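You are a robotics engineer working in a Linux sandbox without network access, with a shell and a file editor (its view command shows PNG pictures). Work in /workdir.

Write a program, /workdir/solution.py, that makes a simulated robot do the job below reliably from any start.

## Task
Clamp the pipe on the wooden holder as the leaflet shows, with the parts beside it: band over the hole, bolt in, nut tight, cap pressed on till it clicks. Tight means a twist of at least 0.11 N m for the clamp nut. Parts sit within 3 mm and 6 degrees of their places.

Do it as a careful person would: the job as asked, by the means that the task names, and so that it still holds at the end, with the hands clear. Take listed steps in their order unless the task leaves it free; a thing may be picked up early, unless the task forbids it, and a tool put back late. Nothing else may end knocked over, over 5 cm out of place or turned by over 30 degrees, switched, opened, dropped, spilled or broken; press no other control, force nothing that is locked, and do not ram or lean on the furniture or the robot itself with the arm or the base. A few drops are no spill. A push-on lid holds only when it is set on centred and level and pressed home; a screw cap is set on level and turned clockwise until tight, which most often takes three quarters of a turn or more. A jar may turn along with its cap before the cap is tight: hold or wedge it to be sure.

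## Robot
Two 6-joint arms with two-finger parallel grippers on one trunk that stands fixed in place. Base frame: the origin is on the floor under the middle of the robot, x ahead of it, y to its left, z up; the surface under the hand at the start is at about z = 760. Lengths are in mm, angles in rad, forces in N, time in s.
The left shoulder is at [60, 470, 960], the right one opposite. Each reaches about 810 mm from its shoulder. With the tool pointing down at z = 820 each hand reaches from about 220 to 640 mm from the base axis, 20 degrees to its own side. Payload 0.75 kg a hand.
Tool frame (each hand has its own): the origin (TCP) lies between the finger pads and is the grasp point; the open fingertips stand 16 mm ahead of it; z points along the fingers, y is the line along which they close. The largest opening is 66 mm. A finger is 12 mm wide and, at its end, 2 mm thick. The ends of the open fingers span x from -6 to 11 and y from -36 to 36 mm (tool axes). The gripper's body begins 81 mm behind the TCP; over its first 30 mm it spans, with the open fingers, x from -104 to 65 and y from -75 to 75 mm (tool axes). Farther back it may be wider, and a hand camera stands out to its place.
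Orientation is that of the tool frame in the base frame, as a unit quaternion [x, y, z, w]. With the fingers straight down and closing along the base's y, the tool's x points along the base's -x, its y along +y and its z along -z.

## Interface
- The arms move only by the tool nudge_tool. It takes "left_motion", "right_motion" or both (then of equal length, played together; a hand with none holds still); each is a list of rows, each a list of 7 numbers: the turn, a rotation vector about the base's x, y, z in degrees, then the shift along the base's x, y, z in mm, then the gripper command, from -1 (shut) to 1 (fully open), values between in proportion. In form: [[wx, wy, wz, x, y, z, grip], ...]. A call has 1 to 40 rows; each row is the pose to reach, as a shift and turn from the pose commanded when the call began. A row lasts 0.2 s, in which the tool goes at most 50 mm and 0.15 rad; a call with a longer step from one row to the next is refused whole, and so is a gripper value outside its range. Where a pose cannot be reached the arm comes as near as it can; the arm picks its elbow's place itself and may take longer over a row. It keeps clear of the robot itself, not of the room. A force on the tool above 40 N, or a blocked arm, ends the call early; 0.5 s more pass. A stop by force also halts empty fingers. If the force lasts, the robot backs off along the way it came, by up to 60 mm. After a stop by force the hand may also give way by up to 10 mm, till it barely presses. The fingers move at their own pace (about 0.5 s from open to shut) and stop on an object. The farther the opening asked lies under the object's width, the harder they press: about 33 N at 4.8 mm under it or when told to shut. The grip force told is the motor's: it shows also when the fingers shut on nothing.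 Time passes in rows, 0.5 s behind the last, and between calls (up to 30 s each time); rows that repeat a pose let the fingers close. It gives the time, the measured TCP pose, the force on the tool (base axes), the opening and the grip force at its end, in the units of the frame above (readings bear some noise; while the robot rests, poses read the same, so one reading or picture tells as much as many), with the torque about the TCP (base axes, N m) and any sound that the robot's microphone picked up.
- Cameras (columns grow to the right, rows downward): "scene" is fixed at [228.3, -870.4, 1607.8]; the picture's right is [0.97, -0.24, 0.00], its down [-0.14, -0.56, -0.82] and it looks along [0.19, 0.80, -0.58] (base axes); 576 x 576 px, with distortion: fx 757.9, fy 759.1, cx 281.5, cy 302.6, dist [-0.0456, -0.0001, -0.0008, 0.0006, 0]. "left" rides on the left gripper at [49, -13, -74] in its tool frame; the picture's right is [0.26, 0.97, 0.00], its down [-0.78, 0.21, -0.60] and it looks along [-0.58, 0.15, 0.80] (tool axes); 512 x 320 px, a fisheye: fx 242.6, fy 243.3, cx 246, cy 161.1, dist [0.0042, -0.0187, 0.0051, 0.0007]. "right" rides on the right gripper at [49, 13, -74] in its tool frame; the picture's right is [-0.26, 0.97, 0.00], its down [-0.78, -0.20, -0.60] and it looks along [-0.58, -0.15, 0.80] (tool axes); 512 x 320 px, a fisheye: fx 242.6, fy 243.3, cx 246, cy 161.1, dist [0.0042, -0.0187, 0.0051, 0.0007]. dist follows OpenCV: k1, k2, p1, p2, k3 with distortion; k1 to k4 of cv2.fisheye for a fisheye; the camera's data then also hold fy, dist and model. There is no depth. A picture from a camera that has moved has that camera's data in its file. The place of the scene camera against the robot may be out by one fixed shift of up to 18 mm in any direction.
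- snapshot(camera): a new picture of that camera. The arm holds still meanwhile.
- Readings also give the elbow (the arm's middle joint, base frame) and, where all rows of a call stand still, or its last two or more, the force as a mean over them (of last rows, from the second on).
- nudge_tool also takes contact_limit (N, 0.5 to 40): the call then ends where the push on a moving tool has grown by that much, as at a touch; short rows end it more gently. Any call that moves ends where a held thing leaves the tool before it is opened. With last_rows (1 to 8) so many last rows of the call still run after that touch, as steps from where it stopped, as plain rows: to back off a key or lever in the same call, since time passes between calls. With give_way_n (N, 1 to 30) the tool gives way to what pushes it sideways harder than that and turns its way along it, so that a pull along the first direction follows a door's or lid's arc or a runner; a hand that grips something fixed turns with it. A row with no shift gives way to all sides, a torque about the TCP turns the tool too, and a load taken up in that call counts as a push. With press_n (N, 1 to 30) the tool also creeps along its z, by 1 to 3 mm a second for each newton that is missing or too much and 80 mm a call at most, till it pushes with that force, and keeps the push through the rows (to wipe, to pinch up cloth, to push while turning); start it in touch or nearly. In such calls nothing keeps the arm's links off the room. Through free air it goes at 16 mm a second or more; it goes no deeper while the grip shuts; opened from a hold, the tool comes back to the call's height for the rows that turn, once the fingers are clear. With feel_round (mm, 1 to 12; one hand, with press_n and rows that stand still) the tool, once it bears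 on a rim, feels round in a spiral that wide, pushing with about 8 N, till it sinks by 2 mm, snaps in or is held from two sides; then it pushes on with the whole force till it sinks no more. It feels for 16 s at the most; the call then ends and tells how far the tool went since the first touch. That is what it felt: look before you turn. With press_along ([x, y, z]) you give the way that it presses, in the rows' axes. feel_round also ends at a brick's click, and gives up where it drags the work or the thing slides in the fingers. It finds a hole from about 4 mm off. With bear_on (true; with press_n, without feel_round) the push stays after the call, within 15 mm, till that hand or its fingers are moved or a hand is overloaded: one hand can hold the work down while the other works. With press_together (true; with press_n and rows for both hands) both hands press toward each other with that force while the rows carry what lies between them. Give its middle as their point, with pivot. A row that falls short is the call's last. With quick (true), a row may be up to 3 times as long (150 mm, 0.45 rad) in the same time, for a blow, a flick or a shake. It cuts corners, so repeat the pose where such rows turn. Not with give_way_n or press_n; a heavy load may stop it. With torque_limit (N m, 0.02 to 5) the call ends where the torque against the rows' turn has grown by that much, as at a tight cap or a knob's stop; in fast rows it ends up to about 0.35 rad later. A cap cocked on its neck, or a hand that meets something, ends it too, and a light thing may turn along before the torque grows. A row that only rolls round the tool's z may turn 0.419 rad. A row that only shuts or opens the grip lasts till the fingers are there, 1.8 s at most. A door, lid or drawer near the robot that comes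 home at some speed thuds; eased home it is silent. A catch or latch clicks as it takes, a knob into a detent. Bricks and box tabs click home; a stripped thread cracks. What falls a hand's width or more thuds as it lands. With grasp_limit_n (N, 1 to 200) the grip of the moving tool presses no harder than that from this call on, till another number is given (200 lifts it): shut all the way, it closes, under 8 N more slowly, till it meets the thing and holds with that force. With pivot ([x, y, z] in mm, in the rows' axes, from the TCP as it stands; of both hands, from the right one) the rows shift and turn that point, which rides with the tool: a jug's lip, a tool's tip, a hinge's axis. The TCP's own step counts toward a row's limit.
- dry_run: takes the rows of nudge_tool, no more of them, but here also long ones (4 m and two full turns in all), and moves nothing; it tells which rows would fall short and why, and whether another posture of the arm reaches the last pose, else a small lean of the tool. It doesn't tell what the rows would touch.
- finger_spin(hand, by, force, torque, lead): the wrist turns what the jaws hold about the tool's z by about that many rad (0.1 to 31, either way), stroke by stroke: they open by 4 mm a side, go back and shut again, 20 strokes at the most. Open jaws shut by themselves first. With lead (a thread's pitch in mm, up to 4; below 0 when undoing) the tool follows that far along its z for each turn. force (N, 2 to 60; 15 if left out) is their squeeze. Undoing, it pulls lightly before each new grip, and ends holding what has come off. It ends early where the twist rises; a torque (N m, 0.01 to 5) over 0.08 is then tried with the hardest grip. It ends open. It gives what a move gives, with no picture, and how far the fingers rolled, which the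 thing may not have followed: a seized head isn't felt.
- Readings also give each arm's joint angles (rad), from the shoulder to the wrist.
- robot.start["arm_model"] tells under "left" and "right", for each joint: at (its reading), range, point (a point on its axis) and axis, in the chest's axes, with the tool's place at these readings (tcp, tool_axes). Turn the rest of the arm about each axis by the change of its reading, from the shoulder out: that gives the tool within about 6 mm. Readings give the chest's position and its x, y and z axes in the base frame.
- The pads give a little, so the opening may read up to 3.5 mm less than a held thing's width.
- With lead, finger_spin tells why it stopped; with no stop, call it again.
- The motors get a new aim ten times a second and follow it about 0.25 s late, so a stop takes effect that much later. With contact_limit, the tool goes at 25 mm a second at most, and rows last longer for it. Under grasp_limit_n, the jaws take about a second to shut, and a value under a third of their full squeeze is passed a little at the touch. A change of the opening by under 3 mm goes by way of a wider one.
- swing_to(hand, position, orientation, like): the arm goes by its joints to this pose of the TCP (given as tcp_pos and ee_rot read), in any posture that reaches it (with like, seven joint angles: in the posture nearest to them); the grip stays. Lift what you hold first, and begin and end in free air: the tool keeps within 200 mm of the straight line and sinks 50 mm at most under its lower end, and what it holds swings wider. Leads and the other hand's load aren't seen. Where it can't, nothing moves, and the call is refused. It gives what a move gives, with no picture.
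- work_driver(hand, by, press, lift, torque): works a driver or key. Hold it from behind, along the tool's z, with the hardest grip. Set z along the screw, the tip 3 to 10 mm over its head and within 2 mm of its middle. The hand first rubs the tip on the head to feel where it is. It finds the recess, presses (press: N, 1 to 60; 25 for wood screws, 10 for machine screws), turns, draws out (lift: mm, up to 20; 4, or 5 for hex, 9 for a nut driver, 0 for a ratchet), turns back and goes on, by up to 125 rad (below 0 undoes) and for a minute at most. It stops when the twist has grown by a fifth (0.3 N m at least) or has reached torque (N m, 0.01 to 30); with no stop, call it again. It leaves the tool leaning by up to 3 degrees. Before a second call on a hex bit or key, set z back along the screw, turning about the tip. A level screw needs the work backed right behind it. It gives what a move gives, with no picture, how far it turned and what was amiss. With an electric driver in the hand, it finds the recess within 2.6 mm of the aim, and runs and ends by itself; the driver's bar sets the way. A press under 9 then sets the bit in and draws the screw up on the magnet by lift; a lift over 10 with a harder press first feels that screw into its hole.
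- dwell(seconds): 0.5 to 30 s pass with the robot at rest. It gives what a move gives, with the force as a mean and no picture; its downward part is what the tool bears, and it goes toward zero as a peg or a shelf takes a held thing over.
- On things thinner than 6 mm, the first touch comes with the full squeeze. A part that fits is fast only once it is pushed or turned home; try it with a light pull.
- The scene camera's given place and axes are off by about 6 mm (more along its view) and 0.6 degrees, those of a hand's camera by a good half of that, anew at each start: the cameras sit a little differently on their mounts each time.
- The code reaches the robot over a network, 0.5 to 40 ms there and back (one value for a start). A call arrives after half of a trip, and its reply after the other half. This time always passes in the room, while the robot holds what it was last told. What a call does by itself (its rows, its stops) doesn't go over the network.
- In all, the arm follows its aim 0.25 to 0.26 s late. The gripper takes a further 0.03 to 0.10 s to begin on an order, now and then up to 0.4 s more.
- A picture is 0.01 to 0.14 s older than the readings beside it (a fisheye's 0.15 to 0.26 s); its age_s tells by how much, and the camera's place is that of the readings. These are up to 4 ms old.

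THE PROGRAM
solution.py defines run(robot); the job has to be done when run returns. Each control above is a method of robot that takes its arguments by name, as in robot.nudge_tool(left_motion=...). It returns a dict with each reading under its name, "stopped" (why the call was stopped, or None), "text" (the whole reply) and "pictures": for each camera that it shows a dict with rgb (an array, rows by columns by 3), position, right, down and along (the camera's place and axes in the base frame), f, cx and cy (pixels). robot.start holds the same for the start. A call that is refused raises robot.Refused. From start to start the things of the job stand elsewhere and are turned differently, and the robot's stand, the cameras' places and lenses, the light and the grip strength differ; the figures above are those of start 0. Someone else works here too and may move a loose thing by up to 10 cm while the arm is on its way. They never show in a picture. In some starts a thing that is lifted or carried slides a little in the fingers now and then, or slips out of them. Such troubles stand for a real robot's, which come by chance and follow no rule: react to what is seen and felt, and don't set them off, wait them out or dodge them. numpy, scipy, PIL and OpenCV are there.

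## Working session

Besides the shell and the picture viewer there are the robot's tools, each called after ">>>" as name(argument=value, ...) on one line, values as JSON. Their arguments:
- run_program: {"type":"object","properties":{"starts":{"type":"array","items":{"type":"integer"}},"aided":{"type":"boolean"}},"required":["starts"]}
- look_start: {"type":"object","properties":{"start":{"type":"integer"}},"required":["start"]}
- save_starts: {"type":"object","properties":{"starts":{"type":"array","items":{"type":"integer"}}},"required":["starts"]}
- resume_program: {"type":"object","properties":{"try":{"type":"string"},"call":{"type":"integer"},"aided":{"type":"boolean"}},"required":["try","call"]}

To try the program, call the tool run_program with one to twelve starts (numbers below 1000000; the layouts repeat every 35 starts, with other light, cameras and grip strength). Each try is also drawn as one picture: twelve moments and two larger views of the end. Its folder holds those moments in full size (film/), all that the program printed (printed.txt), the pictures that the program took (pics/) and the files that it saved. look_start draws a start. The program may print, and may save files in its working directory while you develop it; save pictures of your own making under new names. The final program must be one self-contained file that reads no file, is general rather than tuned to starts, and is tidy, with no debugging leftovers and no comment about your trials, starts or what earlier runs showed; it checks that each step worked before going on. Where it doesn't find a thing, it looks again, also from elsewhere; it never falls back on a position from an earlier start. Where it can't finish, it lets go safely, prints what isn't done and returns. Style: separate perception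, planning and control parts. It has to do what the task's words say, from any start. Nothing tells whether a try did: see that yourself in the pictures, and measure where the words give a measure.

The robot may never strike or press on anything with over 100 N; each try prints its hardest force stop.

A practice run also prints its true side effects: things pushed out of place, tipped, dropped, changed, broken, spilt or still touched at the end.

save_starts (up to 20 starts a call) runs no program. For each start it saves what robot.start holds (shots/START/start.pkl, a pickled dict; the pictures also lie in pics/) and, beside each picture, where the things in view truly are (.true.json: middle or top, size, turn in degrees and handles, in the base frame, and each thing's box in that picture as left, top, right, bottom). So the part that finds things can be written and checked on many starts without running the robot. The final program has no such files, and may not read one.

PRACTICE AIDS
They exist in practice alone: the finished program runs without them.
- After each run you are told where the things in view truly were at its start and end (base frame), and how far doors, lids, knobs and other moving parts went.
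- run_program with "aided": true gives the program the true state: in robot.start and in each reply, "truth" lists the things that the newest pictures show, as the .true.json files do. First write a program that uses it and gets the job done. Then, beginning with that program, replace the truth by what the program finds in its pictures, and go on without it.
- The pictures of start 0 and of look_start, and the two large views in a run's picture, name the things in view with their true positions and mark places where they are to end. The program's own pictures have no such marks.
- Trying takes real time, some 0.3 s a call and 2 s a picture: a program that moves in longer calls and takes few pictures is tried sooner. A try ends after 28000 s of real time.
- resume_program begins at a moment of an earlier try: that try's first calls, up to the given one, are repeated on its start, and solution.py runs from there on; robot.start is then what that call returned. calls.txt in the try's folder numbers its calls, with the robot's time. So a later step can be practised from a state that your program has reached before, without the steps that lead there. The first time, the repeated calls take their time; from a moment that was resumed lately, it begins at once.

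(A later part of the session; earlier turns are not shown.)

```bash
cd /workdir && cat src/m_handling.py src/f_eyes.py
```

```text
# ======================================================================================
# Control: moving, taking and setting down
# ======================================================================================

SURE = {'band': 0.3, 'bolt': 0.37, 'nut': 0.36, 'cap': 0.34}   # the least support in plain view


class Hands:
    """Both arms with their cameras, and what they do with any part."""

    def __init__(self, robot):
        self.robot, self.belief = robot, Belief()
        self.arms = {side: Arm(robot, self.belief, side) for side in SIDES}
        for side in SIDES:
            self.arms[side].partner = self.arms[other_side(side)]
        self.eyes = Eyes(robot, self.belief, self.arms)
        self.planner = Planner(self.belief, self.arms)
        self.chooser = Chooser(self.belief, self.planner)

    def go(self, side, goal):
        if not self.arms[side].follow(self.planner.route(side, goal), rest=2):
            raise Trouble(f'the {side} arm was stopped on its way')

    def park(self, side):
        home = pose((290, 340 if side == 'left' else -330, 1040), DOWN)
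        if np.linalg.norm(self.arms[side].miss(home)[:3]) > 40:
            self.go(side, home)

    def make_way(self, side, tools):
        """Books these poses for an arm, and parks the other one if it is near them."""
        other = other_side(side)
        self.planner.booked = {side: list(self.belief.joints_for(side, tools)), other: []}
        if self.planner.room(other, self.arms[other].tool, ignore=BULK)[0] < 30:
            self.park(other)

    def view(self, side, point, distance, **way):
        """Brings a camera to where it sees a point; tells whether there is such a place."""
        if self.arms[side].gap < OPEN_GAP - 8:
            self.arms[side].set_gap(OPEN_GAP, 1)
        goal = self.planner.view(side, point, distance, **way)
        if goal is not None:
            self.go(side, goal)
        return goal is not None

    def sure(self, name):
        """The support that a loose part has at the least; less of a lying bolt's shape is known."""
        return SURE[name] * (0.8 if name == 'bolt' and self.belief.at(name)[2, 2] < 0.5 else 1)

    def sight(self, side, name):
        """Takes aim at a part; tells whether it is still there."""
        picture = self.eyes.picture(side)
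        if name not in self.belief.mounted:
            return self.eyes.see(picture, name, 0.8 * self.sure(name))
        return self.eyes.see(picture, 'holder') + self.eyes.see(picture, name)

    def pick(self, side, name, grasp):
        """Closes a hand on a part; tells whether the part was still there."""
        arm, belief = self.arms[side], self.belief

        def goal(back=0.0):
            return pose(0.5 * back * Z) @ belief.at(name) @ grasp.at @ pose(-0.5 * back * Z)

        self.make_way(side, [goal(70), goal()])
        arm.set_gap(grasp.opening + 12, 1)
        self.go(side, goal(70))
        for back in (28, 10):
            if not self.sight(side, name):
                self.back_off(side)
                return False
            arm.line(goal(back), 12, rest=1)
        arm.set_gap(grasp.opening, 1)
        self.sight(side, name)
        arm.settle(goal(8), (1.5, 1.5, 4))
        arm.step(goal(1), (1, 1, 2), pace=3, rest=1)
        arm.settle(goal(), (1.4, 1.4, 1.0), tries=5)
        if abs(arm.set_gap(0, 3) + 0.5 - grasp.width) > 3:
            arm.set_gap(grasp.opening)
            self.back_off(side)
            return False
        arm.holding = name
        belief.hang(name, side)
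        belief.loosen(name, spread(1.0, 2.0))
        return True

    def lift(self, side):
        arm = self.arms[side]
        arm.line(pose(35 * Z) @ arm.tool, 9, rest=2)
        self.check_hold(side)

    def check_hold(self, side):
        self.eyes.see_held([self.eyes.picture(side)], self.arms[side].holding)

    def let_go(self, side, opening):
        arm = self.arms[side]
        arm.relax()
        self.belief.loosen(arm.unhand(), spread(0.8, 2.0))
        arm.set_gap(opening)

    def back_off(self, side, way=45.0):
        arm = self.arms[side]
        arm.line(pose(0.5 * way * Z) @ arm.tool @ pose(-0.5 * way * Z), 8, rest=1)

    def held_at(self, side, at):
        """The tool's pose that brings the held part to a pose."""
        return at @ self.belief.at(side, self.arms[side].holding)

    def put_down(self, side, at):
        arm, name = self.arms[side], self.arms[side].holding
        self.make_way(side, [self.held_at(side, at)])
        self.go(side, self.held_at(side, pose(25 * Z) @ at))
        self.check_hold(side)
        arm.line(self.held_at(side, pose(7 * Z) @ at), 6, rest=1)
        arm.settle(self.held_at(side, pose(6 * Z) @ at), 3)
        for _ in range(3):
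            above = self.belief.at(name)[2, 3] - at[2, 3]
            if above < 0.3:
                break
            arm.line(pose(-(above + 2) * Z) @ arm.tool, 2, touching=True, rest=1)
        self.let_go(side, arm.gap + 14)
        self.eyes.on_table(name, pose(np.r_[self.belief.at(name)[:2, 3], at[2, 3]], at[:3, :3]), 2, 3)
        self.back_off(side)

    def lay_aside(self, side):
        """Sets down what a hand holds wherever there is room."""
        name = self.arms[side].holding
        at = self.chooser.free_place(side, name, self.arms[side].gap)
        if at is None:
            raise Trouble(f'there is no place to set the {name} down')
        self.put_down(side, at)

# ======================================================================================
# Perception: looking at things with the hands' cameras
# ======================================================================================


class Eyes:
    """Takes pictures and brings what they show into the belief."""

    def __init__(self, robot, belief, arms):
        self.robot, self.belief, self.arms = robot, belief, arms
        self.necks = 0.0   # the votes of all pictures on the turn of the standing bolt's neck

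    def picture(self, side, data=None):
        """A picture of a hand's camera; open fingers in it show how the camera is mounted."""
        data = data or self.robot.snapshot(camera=side)['pictures'][side]
        picture, camera, gap = Picture(data), side + ' camera', self.arms[side].gap
        picture.side, picture.camera = side, camera
        if gap > 20 and not self.arms[side].holding:
            fit = locate(picture, finger_edges(gap), self.belief.at(side, camera),
                         self.belief.doubt(side, camera) + spread(0.3, 0.1), tries=600, keep=1)
            if fit.support > 0.5:
                self.belief.learn(camera, side, fit.at, 0.3 * fit.info, 0.3 * fit.pull)
        picture.forget_maps()
        mask_fingers(picture, self.belief.at(camera, side), gap)
        picture.joints = self.belief.joints[side]
        return picture

    def in_the_way(self, picture, name):
        """(pose, solids) of all that may hide a thing, in the camera's frame."""
        belief, hand = self.belief, other_side(picture.side)
        return [(belief.at(other, picture.camera), solids) for other, solids in
                [*SHAPES.items(), (hand, hand_solids(self.arms[hand].gap))]
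                if other != name and other in belief.known]

    def fit(self, picture, name, slack=0.0):
        at = self.belief.at(name, picture.camera)
        doubt = 1.5 * self.belief.doubt(name, picture.camera) + FIT_ERROR + slack
        return locate(picture, SHAPES[name], at, doubt, seen_from(at, self.in_the_way(picture, name)),
                      tries=1000, keep=2)

    def see(self, picture, name, least=0.25, slack=0.0):
        """Looks for a thing where it is believed to be; tells how surely it was there, or 0."""
        fit = self.fit(picture, name, slack)
        if fit.support < least or fit.count < 20:
            return 0.0
        self.belief.loosen(name, slack)
        self.belief.learn(picture.camera, name, fit.at, fit.info, fit.pull)
        if name == 'bolt' and self.belief.parents[name] == 'holder':
            self.read_neck(picture)
        return fit.support

    def see_held(self, pictures, name, in_plain_view=True):
        """Sees how a part sits in the fingers, in which it may have slid or swung."""
        self.belief.loosen(name, spread(0.3, 1.0))
        if not any([self.see(picture, name) for picture in pictures]) and in_plain_view:
            any(self.see(picture, name, 0.35, spread(2.5, 1 if name == 'nut' else 8)) for picture in pictures)
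        self.centre_in_fingers(name)

    def allow_swing(self, name):
        """A held part that has met something may have swung between the pads."""
        pads = inverse(self.belief.values[name]) @ pose(10 * Z)
        self.belief.loosen(name, carried(pads, spread((0.5, 0, 0.5), 8 * Y)))

    def centre_in_fingers(self, name):
        """The pads keep a round part's axis midway between them, more exactly than a picture shows."""
        at = self.belief.values[name]
        axis = at[:3, 1 if name == 'band' else 2]
        grip = at[:3, 3] + axis * (axis @ (12 * Z - at[:3, 3]))
        if abs(axis[1]) < 0.15 and abs(grip[1]) < 5:
            centred = pose(grip * (1, 0, 1), turn(np.cross(axis, axis * (1, 0, 1))))
            self.belief.values[name] = centred @ pose(-grip) @ at

    def read_neck(self, picture):
        at = self.belief.at('bolt', 'holder')
        if at[2, 2] > 0.9:
            self.necks += neck_scores(picture, self.belief.at('holder', picture.camera) @ pose(at[:3, 3]))
            self.belief.reframe('bolt', spin(Z, wrap(NECK_TURNS[self.necks.argmax()] - yaw_of(at), np.pi / 2)))

    def discover(self, picture, name, guesses, cov, least):
        """The pose of a large thing near one of many guesses, or None; all in the base frame."""
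        camera = self.belief.at(picture.camera)
        guesses = [at for at in inverse(camera) @ guesses
                   if picture.shows(picture.project(apply(at, BULK[name][:, :3]))).mean() > 0.2]
        fits = best_fits(picture, SHAPES[name], guesses, cov, self.in_the_way(picture, name), 3)
        return camera @ fits[0].at if fits and fits[0].support > least and fits[0].count > 45 else None

    def stand(self, picture, name, at, cov):
        """Takes in a thing that was newly found standing at a pose."""
        self.belief.put(name, None, at, cov)
        self.see(picture, name)

    def find_holder(self, picture):
        guesses = [pose((x, y, TABLE_Z)) for x in range(420, 601, 60) for y in range(-60, 321, 60)]
        at = self.discover(picture, 'holder', guesses, spread((22, 22, 6), (2, 2, 5)), 0.36)
        if at is not None:
            self.stand(picture, 'holder', upright(at), spread((100, 100, 0.3), (0.01, 0.01, 10)))

    def find_leaflet(self, picture):
        guesses = [self.belief.at('holder') @ pose((x, y, 0)) @ spin(Z, yaw * DEG)
                   for x in (130, 180) for y in range(-80, 161, 60) for yaw in (-16, 0, 16)]
        at = self.discover(picture, 'leaflet', guesses, spread((16, 20, 3), (1, 1, 5)), 0.38)
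        if at is not None:
            self.stand(picture, 'leaflet', upright(at), spread((15, 15, 0.3), (0.1, 0.1, 3)))

    def on_table(self, name, at, shift, degrees):
        """A part rests on the table at about this pose."""
        self.belief.put(name, 'holder', self.belief.at(None, 'holder') @ at, sliding(at, shift, degrees))
        if name == 'bolt':
            self.necks = 0.0

    def find_flats(self, picture):
        """Finds how the nut is turned, whatever was thought of that before."""
        at = self.belief.at('nut', picture.camera)
        cov = 1.5 * self.belief.doubt('nut', picture.camera)
        cov[5], cov[:, 5] = 0, 0
        guesses = [at @ spin(Z, angle * DEG) for angle in (-30, -15, 0, 15)]
        fit = best_fits(picture, NUT, guesses, cov + spread(0.3, (0, 0, 6)),
                        self.in_the_way(picture, 'nut'), 4)[0]
        self.belief.reframe('nut', spin(Z, yaw_of(inverse(at) @ fit.at)))
        self.belief.loosen('nut', spread(0, (0, 0, 4)))

    # ---- parts on the holder, which can move in few ways only ----

    def band_on_pipe(self, y, roll):
        """The band hangs on the pipe, along which it slides and round which it rolls."""
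        self.belief.put('band', 'holder', hanging(y, roll), spread((0.15, 1, 0.15), (0.2, 2, 0.3)))

    def bolt_in_slot(self, x):
        """The bolt stands on the block, with its neck in the band's slot."""
        band = self.belief.at('band', 'holder')
        self.belief.put('bolt', 'band', inverse(band) @ pose((np.clip(x, -48, BOLT_X + 0.5), band[1, 3], BOLT_Z)),
                        spread((0.6, 0.4, 0.3), 0.7))

    def nut_on_bolt(self, height, yaw):
        """The nut is on the bolt's thread, at this height and turn."""
        self.belief.put('nut', 'bolt', pose((height - BOLT_Z) * Z) @ spin(Z, yaw),
                        spread((0.3, 0.3, 0.7), (0.5, 0.5, 4)))

    def best_place(self, pictures, name, places, shifts, costs=0.0):
        """Of some places on the holder, each moved by each shift, the one that suits the pictures."""
        scores = -np.asarray(costs)
        for picture in pictures:
            holder, others = self.belief.at('holder', picture.camera), self.in_the_way(picture, name)
            scores = scores + [scan(picture, SHAPES[name], at, shifts @ holder[:3, :3].T, seen_from(at, others))
                               for at in holder @ np.array(places)]
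        place, shift = np.unravel_index(scores.argmax(), scores.shape)
        return pose(shifts[shift]) @ places[place]

    def confirm(self, pictures, name):
        return max(self.see(picture, name, 0.15) for picture in pictures)

    def find_band_on_pipe(self, pictures):
        y = np.clip(self.belief.at('band', 'holder')[1, 3], -90, 10)
        for _ in range(2):
            shifts = np.arange(-45, min(46, 34 - y))
            at = self.best_place(pictures, 'band', [hanging(y, roll) for roll in np.arange(-35, 23, 2.5)],
                                 np.outer(shifts, Y), 0.008 * np.abs(shifts))
            y, before = at[1, 3], y
            if abs(y - before) < 12:
                break
        self.band_on_pipe(y, roll_of(at))
        return self.confirm(pictures, 'band')

    def find_bolt_in_slot(self, pictures):
        """Besides the bolt itself, it counts that its head keeps the band's lugs from drooping."""
        raised = np.clip(roll_of(self.belief.at('band', 'holder')) - DROOP / 2, -4, 2.5)
        y = self.belief.at('band', 'holder')[1, 3]
        places = [pose((x, y, BOLT_Z)) for x in np.arange(BOLT_X + 0.5, -48, -0.5)]
        self.bolt_in_slot(self.best_place(pictures, 'bolt', places, np.outer((-0.5, 0, 0.5), Y))[0, 3])
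        return self.confirm(pictures, 'bolt') + 0.03 * raised

    def find_nut_on_bolt(self, pictures, heights=np.linspace(NUT_SEAT, THREAD_START, 6), cost_of_shift=0.04):
        x, y, _ = self.belief.at('bolt', 'holder')[:3, 3]
        places = [pose((x, y, z)) @ spin(Z, yaw * DEG) for z in heights for yaw in range(0, 60, 10)]
        shifts = np.arange(BOLT_X + 0.5, -46, -0.5) - x
        at = self.best_place(pictures, 'nut', places, np.outer(shifts, X), cost_of_shift * np.abs(shifts))
        self.bolt_in_slot(at[0, 3])
        self.nut_on_bolt(at[2, 3], yaw_of(at))
        return self.confirm(pictures, 'nut')

    def find_cap_on_pipe(self, pictures):
        at = self.best_place(pictures, 'cap', [on_pipe('cap', 12)], np.outer(np.arange(-8, 9, 0.5), Y))
        self.belief.put('cap', 'holder', at, spread((0.4, 0.4, 0.7), 1))
        return self.confirm(pictures, 'cap')

    def find_mounted(self, pictures, name):
        """Finds a part on the holder; tells how surely it is there."""
        return {'band': self.find_band_on_pipe, 'bolt': self.find_bolt_in_slot,
                'nut': self.find_nut_on_bolt, 'cap': self.find_cap_on_pipe}[name](pictures)


def hanging(y, roll):
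    return pose((0, y, BAND_Z)) @ spin(Y, roll * DEG)


def upright(at):
    return pose((*at[:2, 3], TABLE_Z), turn(Z * yaw_of(at)))


def roll_of(band):
    """By how many degrees the band's lugs are raised."""
    return np.arctan2(band[0, 2], band[2, 2]) / DEG


NECK_TURNS = np.arange(-45, 45) * DEG


def neck_scores(picture, at):
    """How well each turn of the square neck suits the lines where its faces meet the bolt's head."""
    eye = inverse(at)[:3, 3]
    step = 0.5 * np.linalg.norm(eye) / picture.focal[0]
    angles = (NECK_TURNS[:, None] + np.arange(4) * np.pi / 2).ravel()
    faces = np.c_[np.cos(angles), np.sin(angles), 0 * angles][:, None, None]
    off, along = np.linspace(-0.8, 0.8, 9), np.linspace(-4.3, 4.3, 15)
    points = 5 * Z + faces * (4.6 + off)[:, None, None] + np.cross(Z, faces) * along[:, None]
    outer, inner = (picture.project(apply(at, points + s * faces)) for s in (step, -step))
    change = (picture.sample(picture.features, outer) - picture.sample(picture.features, inner)) \
        * (1, 2, 1) * (picture.shows(outer) & picture.shows(inner))[..., None]
    lines = (np.linalg.norm(change.mean(2), axis=-1) * (1 - 0.3 * off ** 2)).max(1).reshape(-1, 4)
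    facing = np.maximum(faces @ unit(eye * (1, 1, 0)), 0).reshape(-1, 4)
    return (lines * facing).sum(1) / facing.sum(1)
```

```bash
cd /workdir && cat src/n_job.py
```

```text
# ======================================================================================
# The job
# ======================================================================================

AWAY = {'band': -Y, 'bolt': -X, 'nut': Z, 'cap': -Y}   # how each part comes off the holder again
WATCH = {   # what the other hand looks at: the point, the dip, and the bearings of left and right
    'band': ((0, PIPE_END + 10, PIPE_Z), 30, (-45, 30)),
    'bolt': ((-45, -20, 45), 20, (-40, 60)),
    'nut': ((BOLT_X, 0, 62), 20, (-40, 60)),
    'cap': ((0, PIPE_END, PIPE_Z), 30, (-45, 30)),
}
HOOK_DEPTHS = {'band': 2.5, 'cap': 0.0}   # how far over the pipe's end a mouth is when its lip is lowered
HOOK_Y = -38.5   # the band's slot is beside the block here, and its far prong still rests on it


class Fitting:
    """A part in one hand on its way to its place, while the other hand's camera watches.

    Places are poses of the part in the holder's frame.
    """

    def __init__(self, hands, side, name, turn_of_part):
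        self.hands, self.belief, self.eyes = hands, hands.belief, hands.eyes
        self.side, self.arm, self.name, self.turn = side, hands.arms[side], name, turn_of_part
        self.watched, self.in_plain_view = False, True
        self.grip = self.belief.at(name, side)

    @property
    def at(self):
        return self.belief.at(self.name, 'holder') @ inverse(self.turn)

    @property
    def nose(self):
        """The point of the part that goes in first, in the tool frame."""
        return (self.belief.at(self.name, self.side) @ MOUTHS.get(self.name, np.eye(4)))[:3, 3]

    def tool(self, place):
        tool = self.hands.held_at(self.side, self.belief.at('holder') @ place @ self.turn)
        if np.linalg.norm((self.belief.tool_at(self.side, self.belief.joints_for(self.side, tool)) - tool)[:3, 3]) > 6:
            raise Trouble(f'held like this, the {self.name} does not reach its place')
        return tool

    def approach(self, place):
        self.hands.make_way(self.side, [self.tool(p) for p in (place, *WORK[self.name])])
        self.hands.go(self.side, self.tool(place))
        self.look()

    def watch(self):
        point, dip, bearings = WATCH[self.name]
        side = other_side(self.side)
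        self.watched = self.hands.view(side, apply(self.belief.at('holder'), point), 175,
                                       bearing=bearings[SIDES.index(side)], dip=dip, stiffness=2)

    def move(self, places, pace, **how):
        tools = [self.tool(place) for place in np.reshape(places, (-1, 4, 4))]
        if not self.arm.line(tools, pace, **{'rest': 1, **how}):
            raise Trouble(f'the {self.name} ran into something')

    def step(self, place, within=1.0, pace=1.5):
        if not self.arm.step(self.tool(place), within, self.nose, pace, rest=1):
            raise Trouble(f'the {self.name} ran into something')

    def settle(self, place, within):
        self.arm.settle(self.tool(place), within, self.nose)

    def look(self, touched=False):
        """Takes pictures, and follows the holder, the band on it and the held part in them."""
        eyes, held = self.eyes, self.arm.holding
        pictures = [eyes.picture(side) for side in [self.side] + [other_side(self.side)] * self.watched]
        for picture in pictures:
            eyes.see(picture, 'holder')
        if 'band' in self.belief.mounted and held != 'band' and self.name != 'cap':
            eyes.find_band_on_pipe(pictures)
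        if touched:
            eyes.allow_swing(held)
        if held:
            eyes.see_held(pictures, held, self.in_plain_view)
        return pictures

    def check_grip(self):
        if np.linalg.norm(twist_of(inverse(self.grip) @ self.belief.at(self.name, self.side))[3:]) > 16 * DEG:
            raise Trouble(f'the {self.name} has swung in the fingers')

    def back_out(self):
        away = AWAY[self.name]
        way = away @ (WORK[self.name][0][:3, 3] - self.at[:3, 3])
        if way > -5:
            self.arm.relax()
            self.move(pose((way + 5) * away) @ self.at, 4)

    def leave(self, opening, way=45.0):
        """Lets go of the part, which now is on the holder, and looks at it from a little way off."""
        self.hands.let_go(self.side, opening)
        self.belief.mounted.add(self.name)
        self.hands.back_off(self.side, way)
        return self.look()


class Job:
    """The four steps of the leaflet, each of which checks its work and can be tried again."""

    def __init__(self, robot):
        self.hands = Hands(robot)
        self.belief, self.eyes, self.scout = self.hands.belief, self.hands.eyes, Scout(self.hands)
        self.steps = {'band': self.fit_band, 'bolt': self.fit_bolt, 'nut': self.fit_nut, 'cap': self.fit_cap}
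        self.done, self.work, self.clicked = set(), None, False
        self.nut_allowances = iter((2.1, 2.5))   # a first result near the limit is bettered

    def place_of(self, name):
        return self.belief.at(name, 'holder')

    @property
    def band_y(self):
        return self.place_of('band')[1, 3]

    @property
    def band_roll(self):
        return roll_of(self.place_of('band'))

    def fetch(self, name):
        """Gets a part into a hand that can bring it to its place."""
        hands, chooser = self.hands, self.hands.chooser
        for attempt in range(8):
            if attempt == 2 and name in self.belief.mounted:
                self.belief.drop(name)
            mounted = name in self.belief.mounted
            if not mounted:
                self.scout.locate(name)
            plan = chooser.plan(name, direct=mounted)
            if plan is None:
                if not mounted:
                    self.scout.shun(name)
                raise Lost(f'no arm can bring the {name} to its place')
            side, grasp, alike, stop = plan
            self.belief.reframe(name, alike)
            if not hands.pick(side, name, grasp):
                continue
            if not mounted:
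                hands.lift(side)
            if stop is not None:
                hands.put_down(side, stop)
                continue
            turn_of_part = chooser.turn_as_mounted(name) if mounted else chooser.turn_at_work(side, name, grasp)
            if turn_of_part is not None:
                self.work = Fitting(hands, side, name, turn_of_part)
                return self.work
            hands.lay_aside(side)
        raise Trouble(f'the {name} did not get into the right hand')

    def slip_on(self, work):
        """Hooks a part's upper lip over the pipe's end, levels the part and pushes it on."""
        work.approach(on_pipe(work.name, -18, 5, NOSES[work.name]))
        work.watch()
        work.look()
        for deeper, beside in ((0, 0.8), (-2, 2), (1.5, 0.8), (-1, -0.5)):
            if self.try_mouth(work, NOSES[work.name], HOOK_DEPTHS[work.name] + deeper, beside):
                return
        raise Trouble(f'the {work.name} did not go onto the pipe')

    def try_mouth(self, work, nose, depth, beside):
        """A soft arm glances off the pipe's end to one side, so the mouth is aimed a little to the other."""
        def place(*how, share=1.0):
            return pose(share * beside * (X if work.side == 'left' else -X)) @ on_pipe(work.name, *how)

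        work.move(place(-10, 5, nose), 4)
        work.look()
        work.check_grip()
        work.settle(place(-8, 5, nose), (1, 2.5, 1.5))
        work.move([place(depth, 5, nose), place(depth + 2, -3, nose), place(9, -2, 4),
                   place(16, -0.5, share=0)], 2, touching=True)
        work.look(touched=True)
        if is_on_pipe(work.name, work.at, 9):
            return True
        work.move(place(-13, 5, nose), 4, touching=True)
        work.look(touched=True)
        return False

    # ---- the band ----

    def fit_band(self):
        work = self.fetch('band')
        if 'band' in self.belief.mounted:
            work.watch()
        else:
            self.slip_on(work)
            self.belief.mounted.add('band')
        along = self.belief.at('holder')[:3, 1]
        for y in (max(self.band_y, -55), -1):
            if self.band_y < -8:
                work.move(pose((0, y, PIPE_Z - 0.5)) @ spin(Y, DEG), 5, touching=True, force=5 * along)
            work.look()
        for _ in range(4):
            if abs(self.band_y) < 1.3:
                break
            work.arm.shove(pose(-self.band_y * along) @ work.arm.tool, (np.inf, 0.9, np.inf))
            work.look()
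        work.leave(45)
        if abs(self.band_y) > 2.7 or self.band_roll < DROOP - 6:
            raise Trouble('the band is not over the hole')

    # ---- the bolt ----
    # The loose band's lower lug lies on the block, so that the bolt's head cannot get under it
    # there. The band is therefore pushed to the block's edge, hooked from below, and brought back.

    def fit_bolt(self):
        work = self.fetch('bolt')
        if 'bolt' in self.belief.mounted:
            work.in_plain_view = False
            work.watch()
            work.move(pose(2 * Z) @ work.at, 1.5)
            self.square_neck(work)
        else:
            work.approach(pose((-43, self.band_y + 28, 82)))
            work.watch()
            self.shove_band(work)
            self.hook_band(work)
        self.carry_band(work)
        self.seat_bolt(work)

    def watch_band(self, work):
        work.look()
        if self.band_roll < DROOP - 10:
            raise Trouble('the band has fallen off the block')

    def shove_band(self, work):
        work.move([pose((-41, self.band_y + 28, z)) for z in (70, 45)], 6)
        work.look()
        work.settle(pose((-41, self.band_y + 28, 43)), (2, 4, 1.5))
        if self.band_y > -25:
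            work.move(pose((-41, -13, 43)), 4, rest=2)
            self.watch_band(work)
        for _ in range(6):
            if self.band_y < HOOK_Y + 1.7:
                return
            y = min(work.at[1, 3], self.band_y + 20.4) + HOOK_Y + 0.3 - self.band_y
            work.arm.shove(work.tool(pose((-41, y, 43))), (4, 1.2, 3), work.nose)
            self.watch_band(work)
        raise Trouble('the band did not slide')

    def hook_band(self, work):
        """Brings the bolt's head up under the lower lug, and its neck into the slot."""
        def place(x, z=None):
            grip = apply(self.belief.at(work.side, 'bolt'), BOLT_PAD)[2]
            return pose((x, np.clip(self.band_y, HOOK_Y - 3, HOOK_Y), z or 42 - grip / 2))

        y = self.band_y
        work.move([pose(p) for p in ((-43, y + 27, 43), (-66, y + 27, 44))], 6)
        for _ in range(3):
            work.move([pose((-66, HOOK_Y - 2, 44)), pose(-2 * Y) @ place(-65), pose(-Y) @ place(-61)], 5)
            self.watch_band(work)
            work.settle(place(-60), (2, 1, 1))
            work.step(place(-50))
            self.watch_band(work)
            work.step(pose((-49, self.band_y, 40.5)), (1, 1, 2))
            self.watch_band(work)
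            if self.band_roll > DROOP + 3:
                work.in_plain_view = False
                work.step(pose((-41.5, self.band_y, 40.5)))
                self.watch_band(work)
                if work.at[0, 3] > -45:
                    return
            work.move([pose((x, HOOK_Y + 1.5, 42)) for x in (work.at[0, 3], -66)], 3)
            work.in_plain_view = True
            self.watch_band(work)
        raise Trouble('the bolt did not get under the lug')

    def square_neck(self, work):
        """Turns the bolt to and fro, so that the slot's sides set its neck square in the fingers."""
        work.move([work.at @ spin(Z, angle * DEG) for angle in (9, -9, 0)], 5)
        self.watch_band(work)

    def carry_band(self, work):
        for _ in range(5):
            x, y = min(work.at[0, 3], BOLT_X - 3), work.at[1, 3] - self.band_y
            if abs(self.band_y) > 10:
                work.move([pose((x, work.at[1, 3], 41.5)), pose((x, y - 1, 41.5))], 3)
            else:
                work.settle(pose((x, y, BOLT_Z + 1.3)), (2, 1, 0.9))
            self.watch_band(work)
            if abs(self.band_y) < 1.3 and abs(work.at[2, 3] - BOLT_Z - 1.3) < 1.2:
                return
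        if abs(self.band_y) > 2.7:
            raise Trouble('the band did not come along with the bolt')

    def seat_bolt(self, work):
        y = work.at[1, 3] - self.band_y
        work.step(pose((BOLT_X - 6.5, y, BOLT_Z + 1.5)))
        self.square_neck(work)
        work.step(pose((BOLT_X - 2.5, y, BOLT_Z + 1.3)))
        work.step(pose((BOLT_X + 1, y, BOLT_Z + 1)))
        work.step(pose((min(BOLT_X + 0.5, work.at[0, 3] + 1), y, BOLT_Z - 0.5)), (1, 1, 1.5), 1)
        work.leave(24)
        if not self.scout.review(('band', 'bolt')).get('bolt'):
            raise Trouble('the bolt is not in the slot')
        if self.place_of('bolt')[0, 3] < BOLT_X - 5.5 or abs(self.band_y) > 6:
            raise Trouble('the bolt is not home')

    # ---- the nut ----

    def fit_nut(self):
        spanner = self.reach_for_nut() if 'nut' in self.belief.mounted else None
        spanner = spanner or self.start_nut(self.fetch('nut'))
        spanner.tighten()
        spanner.true_up()
        self.hands.back_off(spanner.arm.side)
        self.scout.review(('band', 'bolt', 'nut'))
        allowed = next(self.nut_allowances, 2.9)
        if abs(self.band_y) > allowed or self.place_of('nut')[0, 3] < BOLT_X - allowed:
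            raise Trouble('the tight nut is not in its place')

    def reach_for_nut(self):
        """Goes back to a nut that is on the bolt, and loosens it a little; None if it is not there."""
        height = max(NUT_SEAT, self.place_of('nut')[2, 3] - 1.5)
        spanner = min((Spanner(Fitting(self.hands, side, 'nut', np.eye(4)), height) for side in SIDES),
                      key=lambda spanner: spanner.lean)
        self.work = work = spanner.work
        spanner.book()
        work.arm.set_gap(NUT_GAP, 1)
        self.hands.go(work.side, spanner.stance(30, spanner.bearing))
        work.watch()
        self.eyes.find_nut_on_bolt(work.look()[:1])
        flats = spanner.bearing + wrap(yaw_of(self.belief.at('nut')) - spanner.bearing, FLAT)
        work.arm.line(spanner.stance(16, flats), 4)
        work.arm.settle(spanner.stance(15, flats), (1.2, 1.2, 3), NUT_PAD)
        work.arm.step(spanner.stance(1, flats), (1, 1, 2), NUT_PAD, 3)
        if not spanner.feel_for_nut():
            self.belief.drop('nut')
            self.hands.back_off(work.side)
            return None
        spanner.turn(-FLAT / 2)
        spanner.release()
        return spanner

    def start_nut(self, work):
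        """Sets the nut on the bolt and turns it; if it has caught, it lifts the band's lugs."""
        def place(height, beside=0.0):
            x, y, _ = self.place_of('bolt')[:3, 3]
            return pose((x + beside, y, BOLT_Z + BOLT_H + height))

        spanner = Spanner(work)
        work.approach(place(25))
        work.in_plain_view = False
        spanner.book()
        work.watch()
        for beside in (0, 0, -2.5, 2, -5):
            work.move(place(11, beside), 4)
            work.look()
            work.settle(place(6, beside), (1.5, 1.5, 1.5))
            work.look()
            work.settle(place(5, beside), (0.8, 0.8, 2.5))
            work.step(place(-4, beside), (0.7, 0.7, 3))
            spanner.height = THREAD_START
            spanner.note_pivot()
            spanner.turn(FLAT)
            work.turn = pose(rot=self.place_of('nut')[:3, :3])
            work.step(pose(7 * Z) @ work.at, (1, 1, 2))
            work.look()
            if self.band_roll > 5:
                break
            work.turn = spin(Z, yaw_of(work.turn))
            work.move([place(14), place(14) @ spin(Z, FLAT)], 6)
            work.turn = spin(Z, yaw_of(self.place_of('nut')))
        else:
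            raise Trouble('the nut did not catch the thread')
        work.step(pose((BOLT_X, work.at[1, 3] - self.band_y, THREAD_START - 0.5)))
        work.arm.unhand()
        self.belief.mounted.add('nut')
        spanner.release()
        return spanner

    # ---- the cap ----

    def fit_cap(self):
        work = self.fetch('cap')
        work.arm.heard = ''
        if 'cap' in self.belief.mounted:
            work.watch()
        else:
            self.slip_on(work)
        work.move(on_pipe('cap', CAP_DEPTH + 2, -0.3), 2, touching=True, rest=2)
        self.press_cap(work)
        if not self.eyes.find_cap_on_pipe(work.leave(50, 60)) or not self.cap_is_home():
            raise Trouble('the cap is not home')

    def press_cap(self, work):
        work.look()
        if not is_on_pipe('cap', work.at, 8):
            raise Trouble('the cap is not on the pipe')
        along = self.belief.at('holder')[:3, 1]
        for force in (11, 18, 24, 31, 38, None):
            self.clicked = any(sound in work.arm.heard for sound in ('snap', 'click'))
            if self.clicked:
                return
            if force:
                work.arm.push(force * along, self.belief.at('cap')[:3, 3])
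        raise Trouble('the cap did not click')

    def cap_is_home(self):
        return self.clicked and depth_on_pipe('cap', self.place_of('cap')) > CAP_DEPTH - 3

    # ---- the whole ----

    def free_hands(self):
        """Sets down or lets go of what the hands hold, and brings them out of the way."""
        hands, work = self.hands, self.work
        for side, arm in hands.arms.items():
            if arm.holding and arm.holding not in self.belief.mounted:
                if work and work.name == arm.holding:
                    work.back_out()
                hands.lay_aside(side)
            elif arm.holding:
                hands.let_go(side, arm.gap + 14)
            elif arm.gap < NUT_GAP - 2:
                arm.set_gap(NUT_GAP)
            if hands.planner.room(side, arm.tool)[0] < 12:
                hands.back_off(side)
        hands.planner.booked = {side: [] for side in SIDES}
        for side in SIDES:
            hands.park(side)

    def take_stock(self, name):
        """After a step went wrong: sees what is on the holder, and which steps still stand."""
        belief, doubtful = self.belief, {}
        if name in belief.slots and (name not in belief.known or name in belief.mounted - {'nut'}):
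            doubtful[name] = self.place_of(name)
        if self.work and name == 'nut' and name not in belief.mounted:
            doubtful['bolt'] = self.place_of('bolt')
        self.work = None
        seen = self.scout.review(belief.mounted.union(doubtful))
        if 'nut' in doubtful:   # it shows poorly on the bolt, so the fingers will feel for it there
            seen['nut'] = seen.get('bolt') and np.linalg.norm((doubtful['nut'] - WORK['nut'][0])[:3, 3]) < 25
        for part, there in seen.items():
            if there:
                belief.mounted.add(part)
            elif part in doubtful:
                belief.put(part, 'holder', doubtful[part], spread(30, 30))
                belief.drop(part)
        self.done &= belief.mounted
        if 'band' in self.done and (self.band_roll < DROOP - 10
                                    or self.band_y < -10 and 'bolt' not in belief.known):
            self.done.discard('band')
        if 'cap' in belief.mounted and self.cap_is_home():
            self.done.add('cap')

    def missing(self):
        return [name for name in self.steps if name not in self.done]

    def run(self):
        failed, patience = None, 16
        while patience > 0:
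            name = failed
            try:
                if failed:
                    self.free_hands()
                if self.hands.chooser.bare is None:
                    self.scout.look_round()
                elif failed:
                    self.take_stock(failed)
                for name in self.missing():
                    self.steps[name]()
                    self.done.add(name)
                    self.work = None
                break
            except Trouble as trouble:
                print(f'Setback: {trouble}.')
                failed = name or 'band'
                patience -= 5 if isinstance(trouble, Lost) else 1
        self.finish()

    def finish(self):
        for _ in range(3):
            try:
                self.free_hands()
                break
            except Trouble as trouble:
                print(f'Setback: {trouble}.')
        print('Not done: ' + ', '.join(self.missing()) + '.' if self.missing() else 'The pipe is clamped.')


def run(robot):
    Job(robot).run()
```

```bash
cd /workdir && cat src/i_grasp.py src/e_belief.py
```

```text
# ======================================================================================
# Planning: how each part is held, and which arm does the work
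# ======================================================================================

DETOUR = 3.0       # what setting a part down on the way is held to cost
BOLT_GRIP = 23.8   # the fingertips end this far up the bolt, so that they pass over the upper lug
BOLT_PAD = np.array([2.5, 0, TIP_Z])
NUT_PAD = np.array([2.8, 0, TIP_Z - 2.2])   # the middle of the pads' ends; off it, a twisted nut creeps out


class Grasp:
    """The tool's pose in a part's frame, given by the point of the pads that meets a spot."""

    def __init__(self, spot, rot, pad, width, cost, works=True):
        self.at, self.cost, self.works = pose(spot - rot @ pad, rot), cost, works
        self.width, self.opening = width, width + 14


def band_grasps():
    for end, lean, roll, flip in itertools.product((-1, 1), (0, 12, 24, 34), (-11, -3, 6), (-1, 1)):
        rot = turn(-Y * roll * DEG) @ turn(-X * end * lean * DEG) @ turn(Z * flip * np.pi / 2) @ DOWN
        yield Grasp(Y * end * 23, rot, (1.5, 0, 10.5), 31.5,
                    ((lean - 20) / 25) ** 2 + ((roll + 8) / 16) ** 2 + 0.5 * (flip != end))
    for lean in (20, 32, 42):
        yield Grasp(X * -23, turn(-Y * lean * DEG) @ DOWN, (2, 0, 11), 29.2, 6, works=False)


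def bolt_grasps():
    for yaw, lean in itertools.product((0, 22, 45, 68), (0, 7, 14, 21)):
        rot = turn(Z * yaw * DEG) @ turn(-Y * lean * DEG) @ DOWN
        yield Grasp(Z * BOLT_GRIP, rot, BOLT_PAD, 8.7, (lean / 9) ** 2 + 0.3 * (yaw > 0))
    for yaw, lean in itertools.product((0, -17, 17), (50, 60, 80, 101, 120, -80, -101, -120)):
        rot = turn(Z * yaw * DEG) @ turn(-Y * lean * DEG) @ DOWN
        yield Grasp(Z * 18, rot, (2.5, 0, TIP_Z - (2 if yaw else 3)), 8.7, 8 if yaw else 5, works=False)


def nut_grasps():
    for lean in (0, 4, 8, 12, 22, 32):
        yield Grasp(Z * 5, turn(-Y * lean * DEG) @ DOWN, (2.5, 0, TIP_Z - 3.2), 14.0,
                    (lean / 5) ** 2 if lean < 20 else 4, works=lean < 20)
    for askew, lean in itertools.product((-20, 20), (0, 12)):
        yield Grasp(Z * 5, turn(Z * askew * DEG) @ turn(-Y * lean * DEG) @ DOWN,
                    (2.5, 0, TIP_Z - 3.2), 15.0, 5, works=False)
    for lean in (48, 53):   # across its corners, to lay down a nut that stands on its side
        yield Grasp(Z * 5, turn(Z * np.pi / 2) @ turn(-Y * lean * DEG) @ DOWN, (4.5, 0, TIP_Z - 2.2), 15.2, 12,
                    works=False)


def cap_grasps():
    for lean in (-140, -105, -90, -70, -50, -40, -30, -22, 0, 22, 30, 38, 50, 70, 90, 105):
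        yield Grasp(Z * (17 if abs(lean) < 60 else 15), turn(Y * lean * DEG) @ DOWN, (1.5, 0, 8), 33.0,
                    min(((abs(lean) - 25) / 20) ** 2, 2.5), works=abs(lean) < 120)


def turns(count):
    return np.array([spin(Z, 2 * np.pi * k / count) for k in range(count)])


GRASPS = {'band': list(band_grasps()), 'bolt': list(bolt_grasps()), 'nut': list(nut_grasps()),
          'cap': list(cap_grasps())}
ALIKE = {'band': turns(1), 'bolt': turns(4), 'cap': turns(24),
         'nut': np.vstack([turns(6), pose(NUT_H * Z) @ spin(X, np.pi) @ turns(6)])}
ALIKE_AT_WORK = dict(ALIKE, nut=turns(24))
NOSES = {'band': 13, 'cap': 19}   # by how many degrees a mouth is tipped down to be hooked over the pipe
WORK = {   # where each part goes on the holder, from the start of its way to its place
    'band': [on_pipe('band', -12, 2, NOSES['band']), pose((0, -60, PIPE_Z)), ON_PIPE],
    'bolt': [pose(p) for p in ((-64, -40, 45), (-45, -40, 41), (-40, 28, 42), (BOLT_X, 0, BOLT_Z))],
    'nut': [pose((BOLT_X, 0, z)) for z in (BOLT_Z + BOLT_H + 8, NUT_SEAT)],
    'cap': [on_pipe('cap', -12, 2, NOSES['cap']), on_pipe('cap', CAP_DEPTH)],
}


class Chooser:
    """Chooses arms, grasps, and places on the table where a part can be taken anew."""

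    def __init__(self, belief, planner):
        self.belief, self.planner = belief, planner
        self.bare = None   # tells how far places are from anything but bare table

    def strain(self, side, tools):
        """How awkward poses are for an arm: stretched, twisted, or out of reach."""
        q = solve(side, tools)
        waist, shoulder, elbow, twist, wrist, roll = np.moveaxis(q, -1, 0)
        cost = (twist / 1.2) ** 2 + ((roll - 0.5 * waist) / 2.2) ** 2 + sum(
            np.maximum(0, over) ** 2 for over in ((shoulder - 0.95) / 0.1, (1.0 - elbow) / 0.3, (0.6 - wrist) / 0.15))
        beyond = np.maximum(0, -joint_room(q))
        return np.where(beyond > 0.08, np.inf, cost + 150 * beyond)

    def best_turn(self, side, name, grasp, places, alike, ignore):
        """The (cost, turn) of the part that suits the arm best at all of these places."""
        tools = np.asarray(places)[None] @ alike[:, None] @ grasp.at
        costs = self.strain(side, tools).max(1)
        costs[self.planner.height(side, tools, grasp.opening).min(1) < 1.5] = np.inf
        best = (np.inf, None)
        for i in np.argsort(costs):
            if costs[i] >= best[0]:
                break
            room = self.planner.room(side, tools[i], grasp.opening, (name, 'arm', *ignore)).min()
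            if room > -2.5:
                crowding = (max(0, 14 - room) / 7) ** 2 + 3 * max(0, 2 - room)
                best = min(best, (costs[i] + crowding, alike[i]), key=lambda b: b[0])
        return best

    def at_work(self, side, name, grasp):
        if not grasp.works:
            return np.inf, None
        ignore = ('band', 'bolt', 'holder') if name in ('bolt', 'nut') else ()
        return self.best_turn(side, name, grasp, self.belief.at('holder') @ WORK[name],
                              ALIKE_AT_WORK[name], ignore)

    def at_rest(self, side, name, grasp, at):
        return self.best_turn(side, name, grasp, [at, pose(30 * Z) @ at], ALIKE[name], ())

    def free_spots(self, name):
        """Places on bare table with room all round, and what their crowding costs."""
        holder = self.belief.at('holder')[:3, 3]
        spots = holder + [(x, y, 0) for x in range(-180, 121, 30) for y in range(-360, 151, 30)]
        things = self.planner.obstacles('left', (name, 'arm'))
        things = things[things[:, 2] < TABLE_Z + 70]
        size = np.linalg.norm(BULK[name][:, :2], axis=1).max() + 8
        room = (np.linalg.norm(spots[:, None, :2] - things[:, :2], axis=2) - things[:, 3]).min(1) - size
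        bare = self.bare(spots[:, :2])
        free = (room > 20) & (bare > size)
        return spots[free, :2], (np.maximum(0, np.array([60 - room, 55 - bare])[:, free] / 25) ** 2).sum(0)

    def rough_costs(self, side, name, grasp, spots):
        """The strain of a hold for each resting pose on each spot, whatever may be near."""
        tools = np.array(resting_poses(name, 0, 0))[:, None] @ ALIKE[name] @ grasp.at
        costs = np.full((len(tools), len(spots)), np.inf)
        for way, alike in np.argwhere(self.planner.height(side, tools, grasp.opening) > 1.5):
            placed = np.tile(tools[way, alike], (len(spots), 1, 1))
            placed[:, :2, 3] += spots
            costs[way] = np.minimum(costs[way], self.strain(side, placed))
        return costs.T.ravel()

    def as_held(self, side, name, width):
        at = self.belief.at(side, name)
        return Grasp(at[:3, 3], at[:3, :3], np.zeros(3), width, 0)

    def turn_at_work(self, side, name, grasp):
        """How a held part is best turned at its place; None if it sits badly in the fingers."""
        held = self.as_held(side, name, grasp.width)
        if name == 'bolt' and not -1.6 < apply(held.at, BOLT_PAD)[2] - BOLT_GRIP < 3.6:
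            return None
        turn_of_part = self.at_work(side, name, held)[1]
        off = twist_of(inverse(grasp.at) @ held.at)
        if turn_of_part is None and np.linalg.norm(off[:3]) < 5 and np.linalg.norm(off[3:]) < 10 * DEG:
            return self.at_work(side, name, grasp)[1]
        return turn_of_part

    def turn_as_mounted(self, name):
        """How a part that is on the holder already is turned against its place."""
        rot = WORK[name][-1][:3, :3].T @ self.belief.at(name, 'holder')[:3, :3]
        return max(ALIKE_AT_WORK[name], key=lambda alike: np.sum(alike[:3, :3] * rot))

    def free_place(self, side, name, width):
        """A pose on bare table at which a hand can set down the part that it holds, or None."""
        grasp, (spots, crowding) = self.as_held(side, name, width), self.free_spots(name)
        poses = [at for spot in spots for at in resting_poses(name, *spot)]
        if not poses:
            return None
        unusual = [4 * (way > 0) for way, (_, count) in enumerate(RESTS[name]) for _ in range(count)]
        costs = self.rough_costs(side, name, grasp, spots) + np.add.outer(crowding, unusual).ravel()
        for i in np.argsort(costs)[:40]:
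            cost, alike = self.at_rest(side, name, grasp, poses[i])
            if np.isfinite(cost):
                return poses[i] @ alike
        return None

    def plan(self, name, direct=False):
        """(side, grasp, turn, stop); stop is a pose to set the part down at first, or None."""
        holds = [(side, name, grasp) for side in SIDES for grasp in GRASPS[name]]
        takes = [self.at_rest(*hold, self.belief.at(name)) for hold in holds]
        own = np.array([hold[2].cost for hold in holds])
        first = np.array([cost for cost, _ in takes]) + 0.3 * own
        last = np.array([self.at_work(*hold)[0] for hold in holds]) + 0.7 * own
        best, stop = (first + last).argmin(), None
        total = first[best] + last[best]
        if not direct and not total < first.min() + last.min() + DETOUR:
            total, best, stop = self.detour(holds, first, last, own)
        if np.isfinite(total):
            return holds[best][0], holds[best][2], takes[best][1], stop

    def detour(self, holds, first, last, own):
        """The cheapest chain of holds with up to two stops; its links are checked as needed."""
        name = holds[0][1]
        spots, crowding = self.free_spots(name)
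        poses = [at for spot in spots for at in resting_poses(name, *spot)]
        if not poses:
            return (first + last).min(), (first + last).argmin(), None
        costs = np.array([self.rough_costs(*hold, spots) for hold in holds])
        extra, checked = DETOUR + np.repeat(crowding, len(poses) // len(spots)), {}
        unsure = np.full(costs.shape, 0.02)   # unchecked links get dearer, so that the search comes to an end
        for _ in range(300):
            to_go, chains = last, [[] for _ in holds]
            for _ in range(2):
                taking = costs + (to_go + 0.3 * own)[:, None]
                taker = taking.argmin(0)
                laying = 0.6 * costs + taking.min(0) + extra
                chains = [[(hold, at), (taker[at], at)] + chains[taker[at]]
                          if laying[hold, at] < to_go[hold] else chains[hold]
                          for hold, at in enumerate(laying.argmin(1))]
                to_go = np.minimum(to_go, laying.min(1))
            best = (first + to_go).argmin()
            unchecked = [link for link in chains[best] if link not in checked]
            if not unchecked:
                links = chains[best][:1]
                return first[best] + to_go[best], best, next((poses[k[1]] @ checked[k] for k in links), None)
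            for link in unchecked:
                costs[link], checked[link] = self.at_rest(*holds[link[0]], poses[link[1]])
                unsure[link] = 0
            costs += unsure
        return (first + last).min(), (first + last).argmin(), None

# ======================================================================================
# Perception: one Kalman filter for the arms' hidden errors and the places of the things
# ======================================================================================

JOINT_OFFSETS = np.diag([20, 22, 25, 45, 30, 60.0]) ** 2 * 1e-6
WOBBLE = spread(0.9, 0.3)   # what joint offsets leave unexplained; it changes with the posture
MOUNT_ERROR = spread(2.8, 0.35)
FIT_ERROR = spread(0.15, 0.15)


class Belief:
    """A tree of frames: each tool hangs on its arm, and cameras and things on any frame."""

    def __init__(self):
        self.slots, self.parents, self.values, self.joints = {}, {}, {}, {}
        self.cov, self.known = np.zeros((0, 0)), set()
        self.mounted = set()   # the parts that are on the holder, in place or not

    def add_arm(self, side, q, mount):
        self.joints[side] = q
        self.put(side + ' arm', None, np.zeros(6), JOINT_OFFSETS)
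        self.put(side, side + ' arm', np.eye(4), WOBBLE)
        self.put(side + ' camera', side, mount, MOUNT_ERROR)

    def put(self, name, parent, value, cov):
        """Sets a frame anew, forgetting all that was known of it."""
        if name not in self.slots:
            self.slots[name] = slice(len(self.cov), len(self.cov) + 6)
            self.cov = np.pad(self.cov, (0, 6))
        slot = self.slots[name]
        self.known.add(name)
        self.parents[name], self.values[name] = parent, value
        self.cov[slot], self.cov[:, slot] = 0, 0
        self.cov[slot, slot] = cov

    def loosen(self, name, cov):
        self.cov[self.slots[name], self.slots[name]] += cov

    def drop(self, name):
        """The thing is gone from its place, which is kept only as a hint where to search."""
        self.known.discard(name)
        self.mounted.discard(name)

    def reframe(self, name, change):
        """Moves a thing's own frame within the thing."""
        rate, slot = np.eye(len(self.cov)), self.slots[name]
        rate[slot, slot] = adjoint(inverse(change))
        self.cov = rate @ self.cov @ rate.T
        self.values[name] = self.values[name] @ change

    def moved(self, side, q):
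        way = np.linalg.norm(q - self.joints[side])
        self.joints[side] = q
        kept, slot = np.exp(-way / 1.2 - min(way, 0.02)), self.slots[side]
        self.values[side] = twist_pose(kept * twist_of(self.values[side]))
        self.cov[slot] *= kept
        self.cov[:, slot] *= kept
        self.loosen(side, (1 - kept ** 2) * WOBBLE)

    def _trace(self, name):
        """A frame's pose in the base frame, and how it moves with the filter's state."""
        if name is None:
            return np.eye(4), np.zeros((6, len(self.cov)))
        at, rate = self._trace(self.parents[name])
        if name.endswith(' arm'):
            side = name.split()[0]
            at, _, rate[:, self.slots[name]] = chain(side, self.joints[side] + self.values[name])
        else:
            at = at @ self.values[name]
            rate[:, self.slots[name]] = adjoint(at)
        return at, rate

    def _relation(self, frame, name):
        (a, rate_a), (b, rate_b) = self._trace(frame), self._trace(name)
        return inverse(a) @ b, adjoint(inverse(b)) @ (rate_b - rate_a)

    def at(self, name, frame=None):
        return self._relation(frame, name)[0]

    def doubt(self, name, frame=None):
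        """The covariance of a thing's pose against a frame, in the thing's own axes."""
        rate = self._relation(frame, name)[1]
        return rate @ self.cov @ rate.T

    def hang(self, name, parent):
        """From now on the thing moves with this parent."""
        at, rate = self._relation(parent, name)
        change = np.eye(len(self.cov))
        change[self.slots[name]] = rate
        self.cov = change @ self.cov @ change.T
        self.parents[name], self.values[name] = parent, at

    def learn(self, frame, name, at, info, pull=np.zeros(6)):
        """Takes in that the thing was found at this pose in the frame, with this information."""
        before, step = dict(self.values), np.zeros(len(self.cov))
        for _ in range(3):
            expected, rate = self._relation(frame, name)
            shared = self.cov @ rate.T
            gain = shared @ np.linalg.inv(np.eye(6) + info @ (rate @ shared + FIT_ERROR))
            step = gain @ (pull + info @ (twist_of(inverse(expected) @ at) + rate @ step))
            for key, slot in self.slots.items():
                self.values[key] = before[key] + step[slot] if key.endswith(' arm') \
                    else before[key] @ twist_pose(step[slot])
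        self.cov -= gain @ info @ shared.T
        self.cov = (self.cov + self.cov.T) / 2

    def joints_for(self, side, tools):
        """The joint readings at which the tool truly stands at these poses."""
        return solve(side, np.asarray(tools) @ inverse(self.values[side])) \
            - self.values[side + ' arm']

    def tool_at(self, side, q):
        return forward(side, q + self.values[side + ' arm']) @ self.values[side]
```

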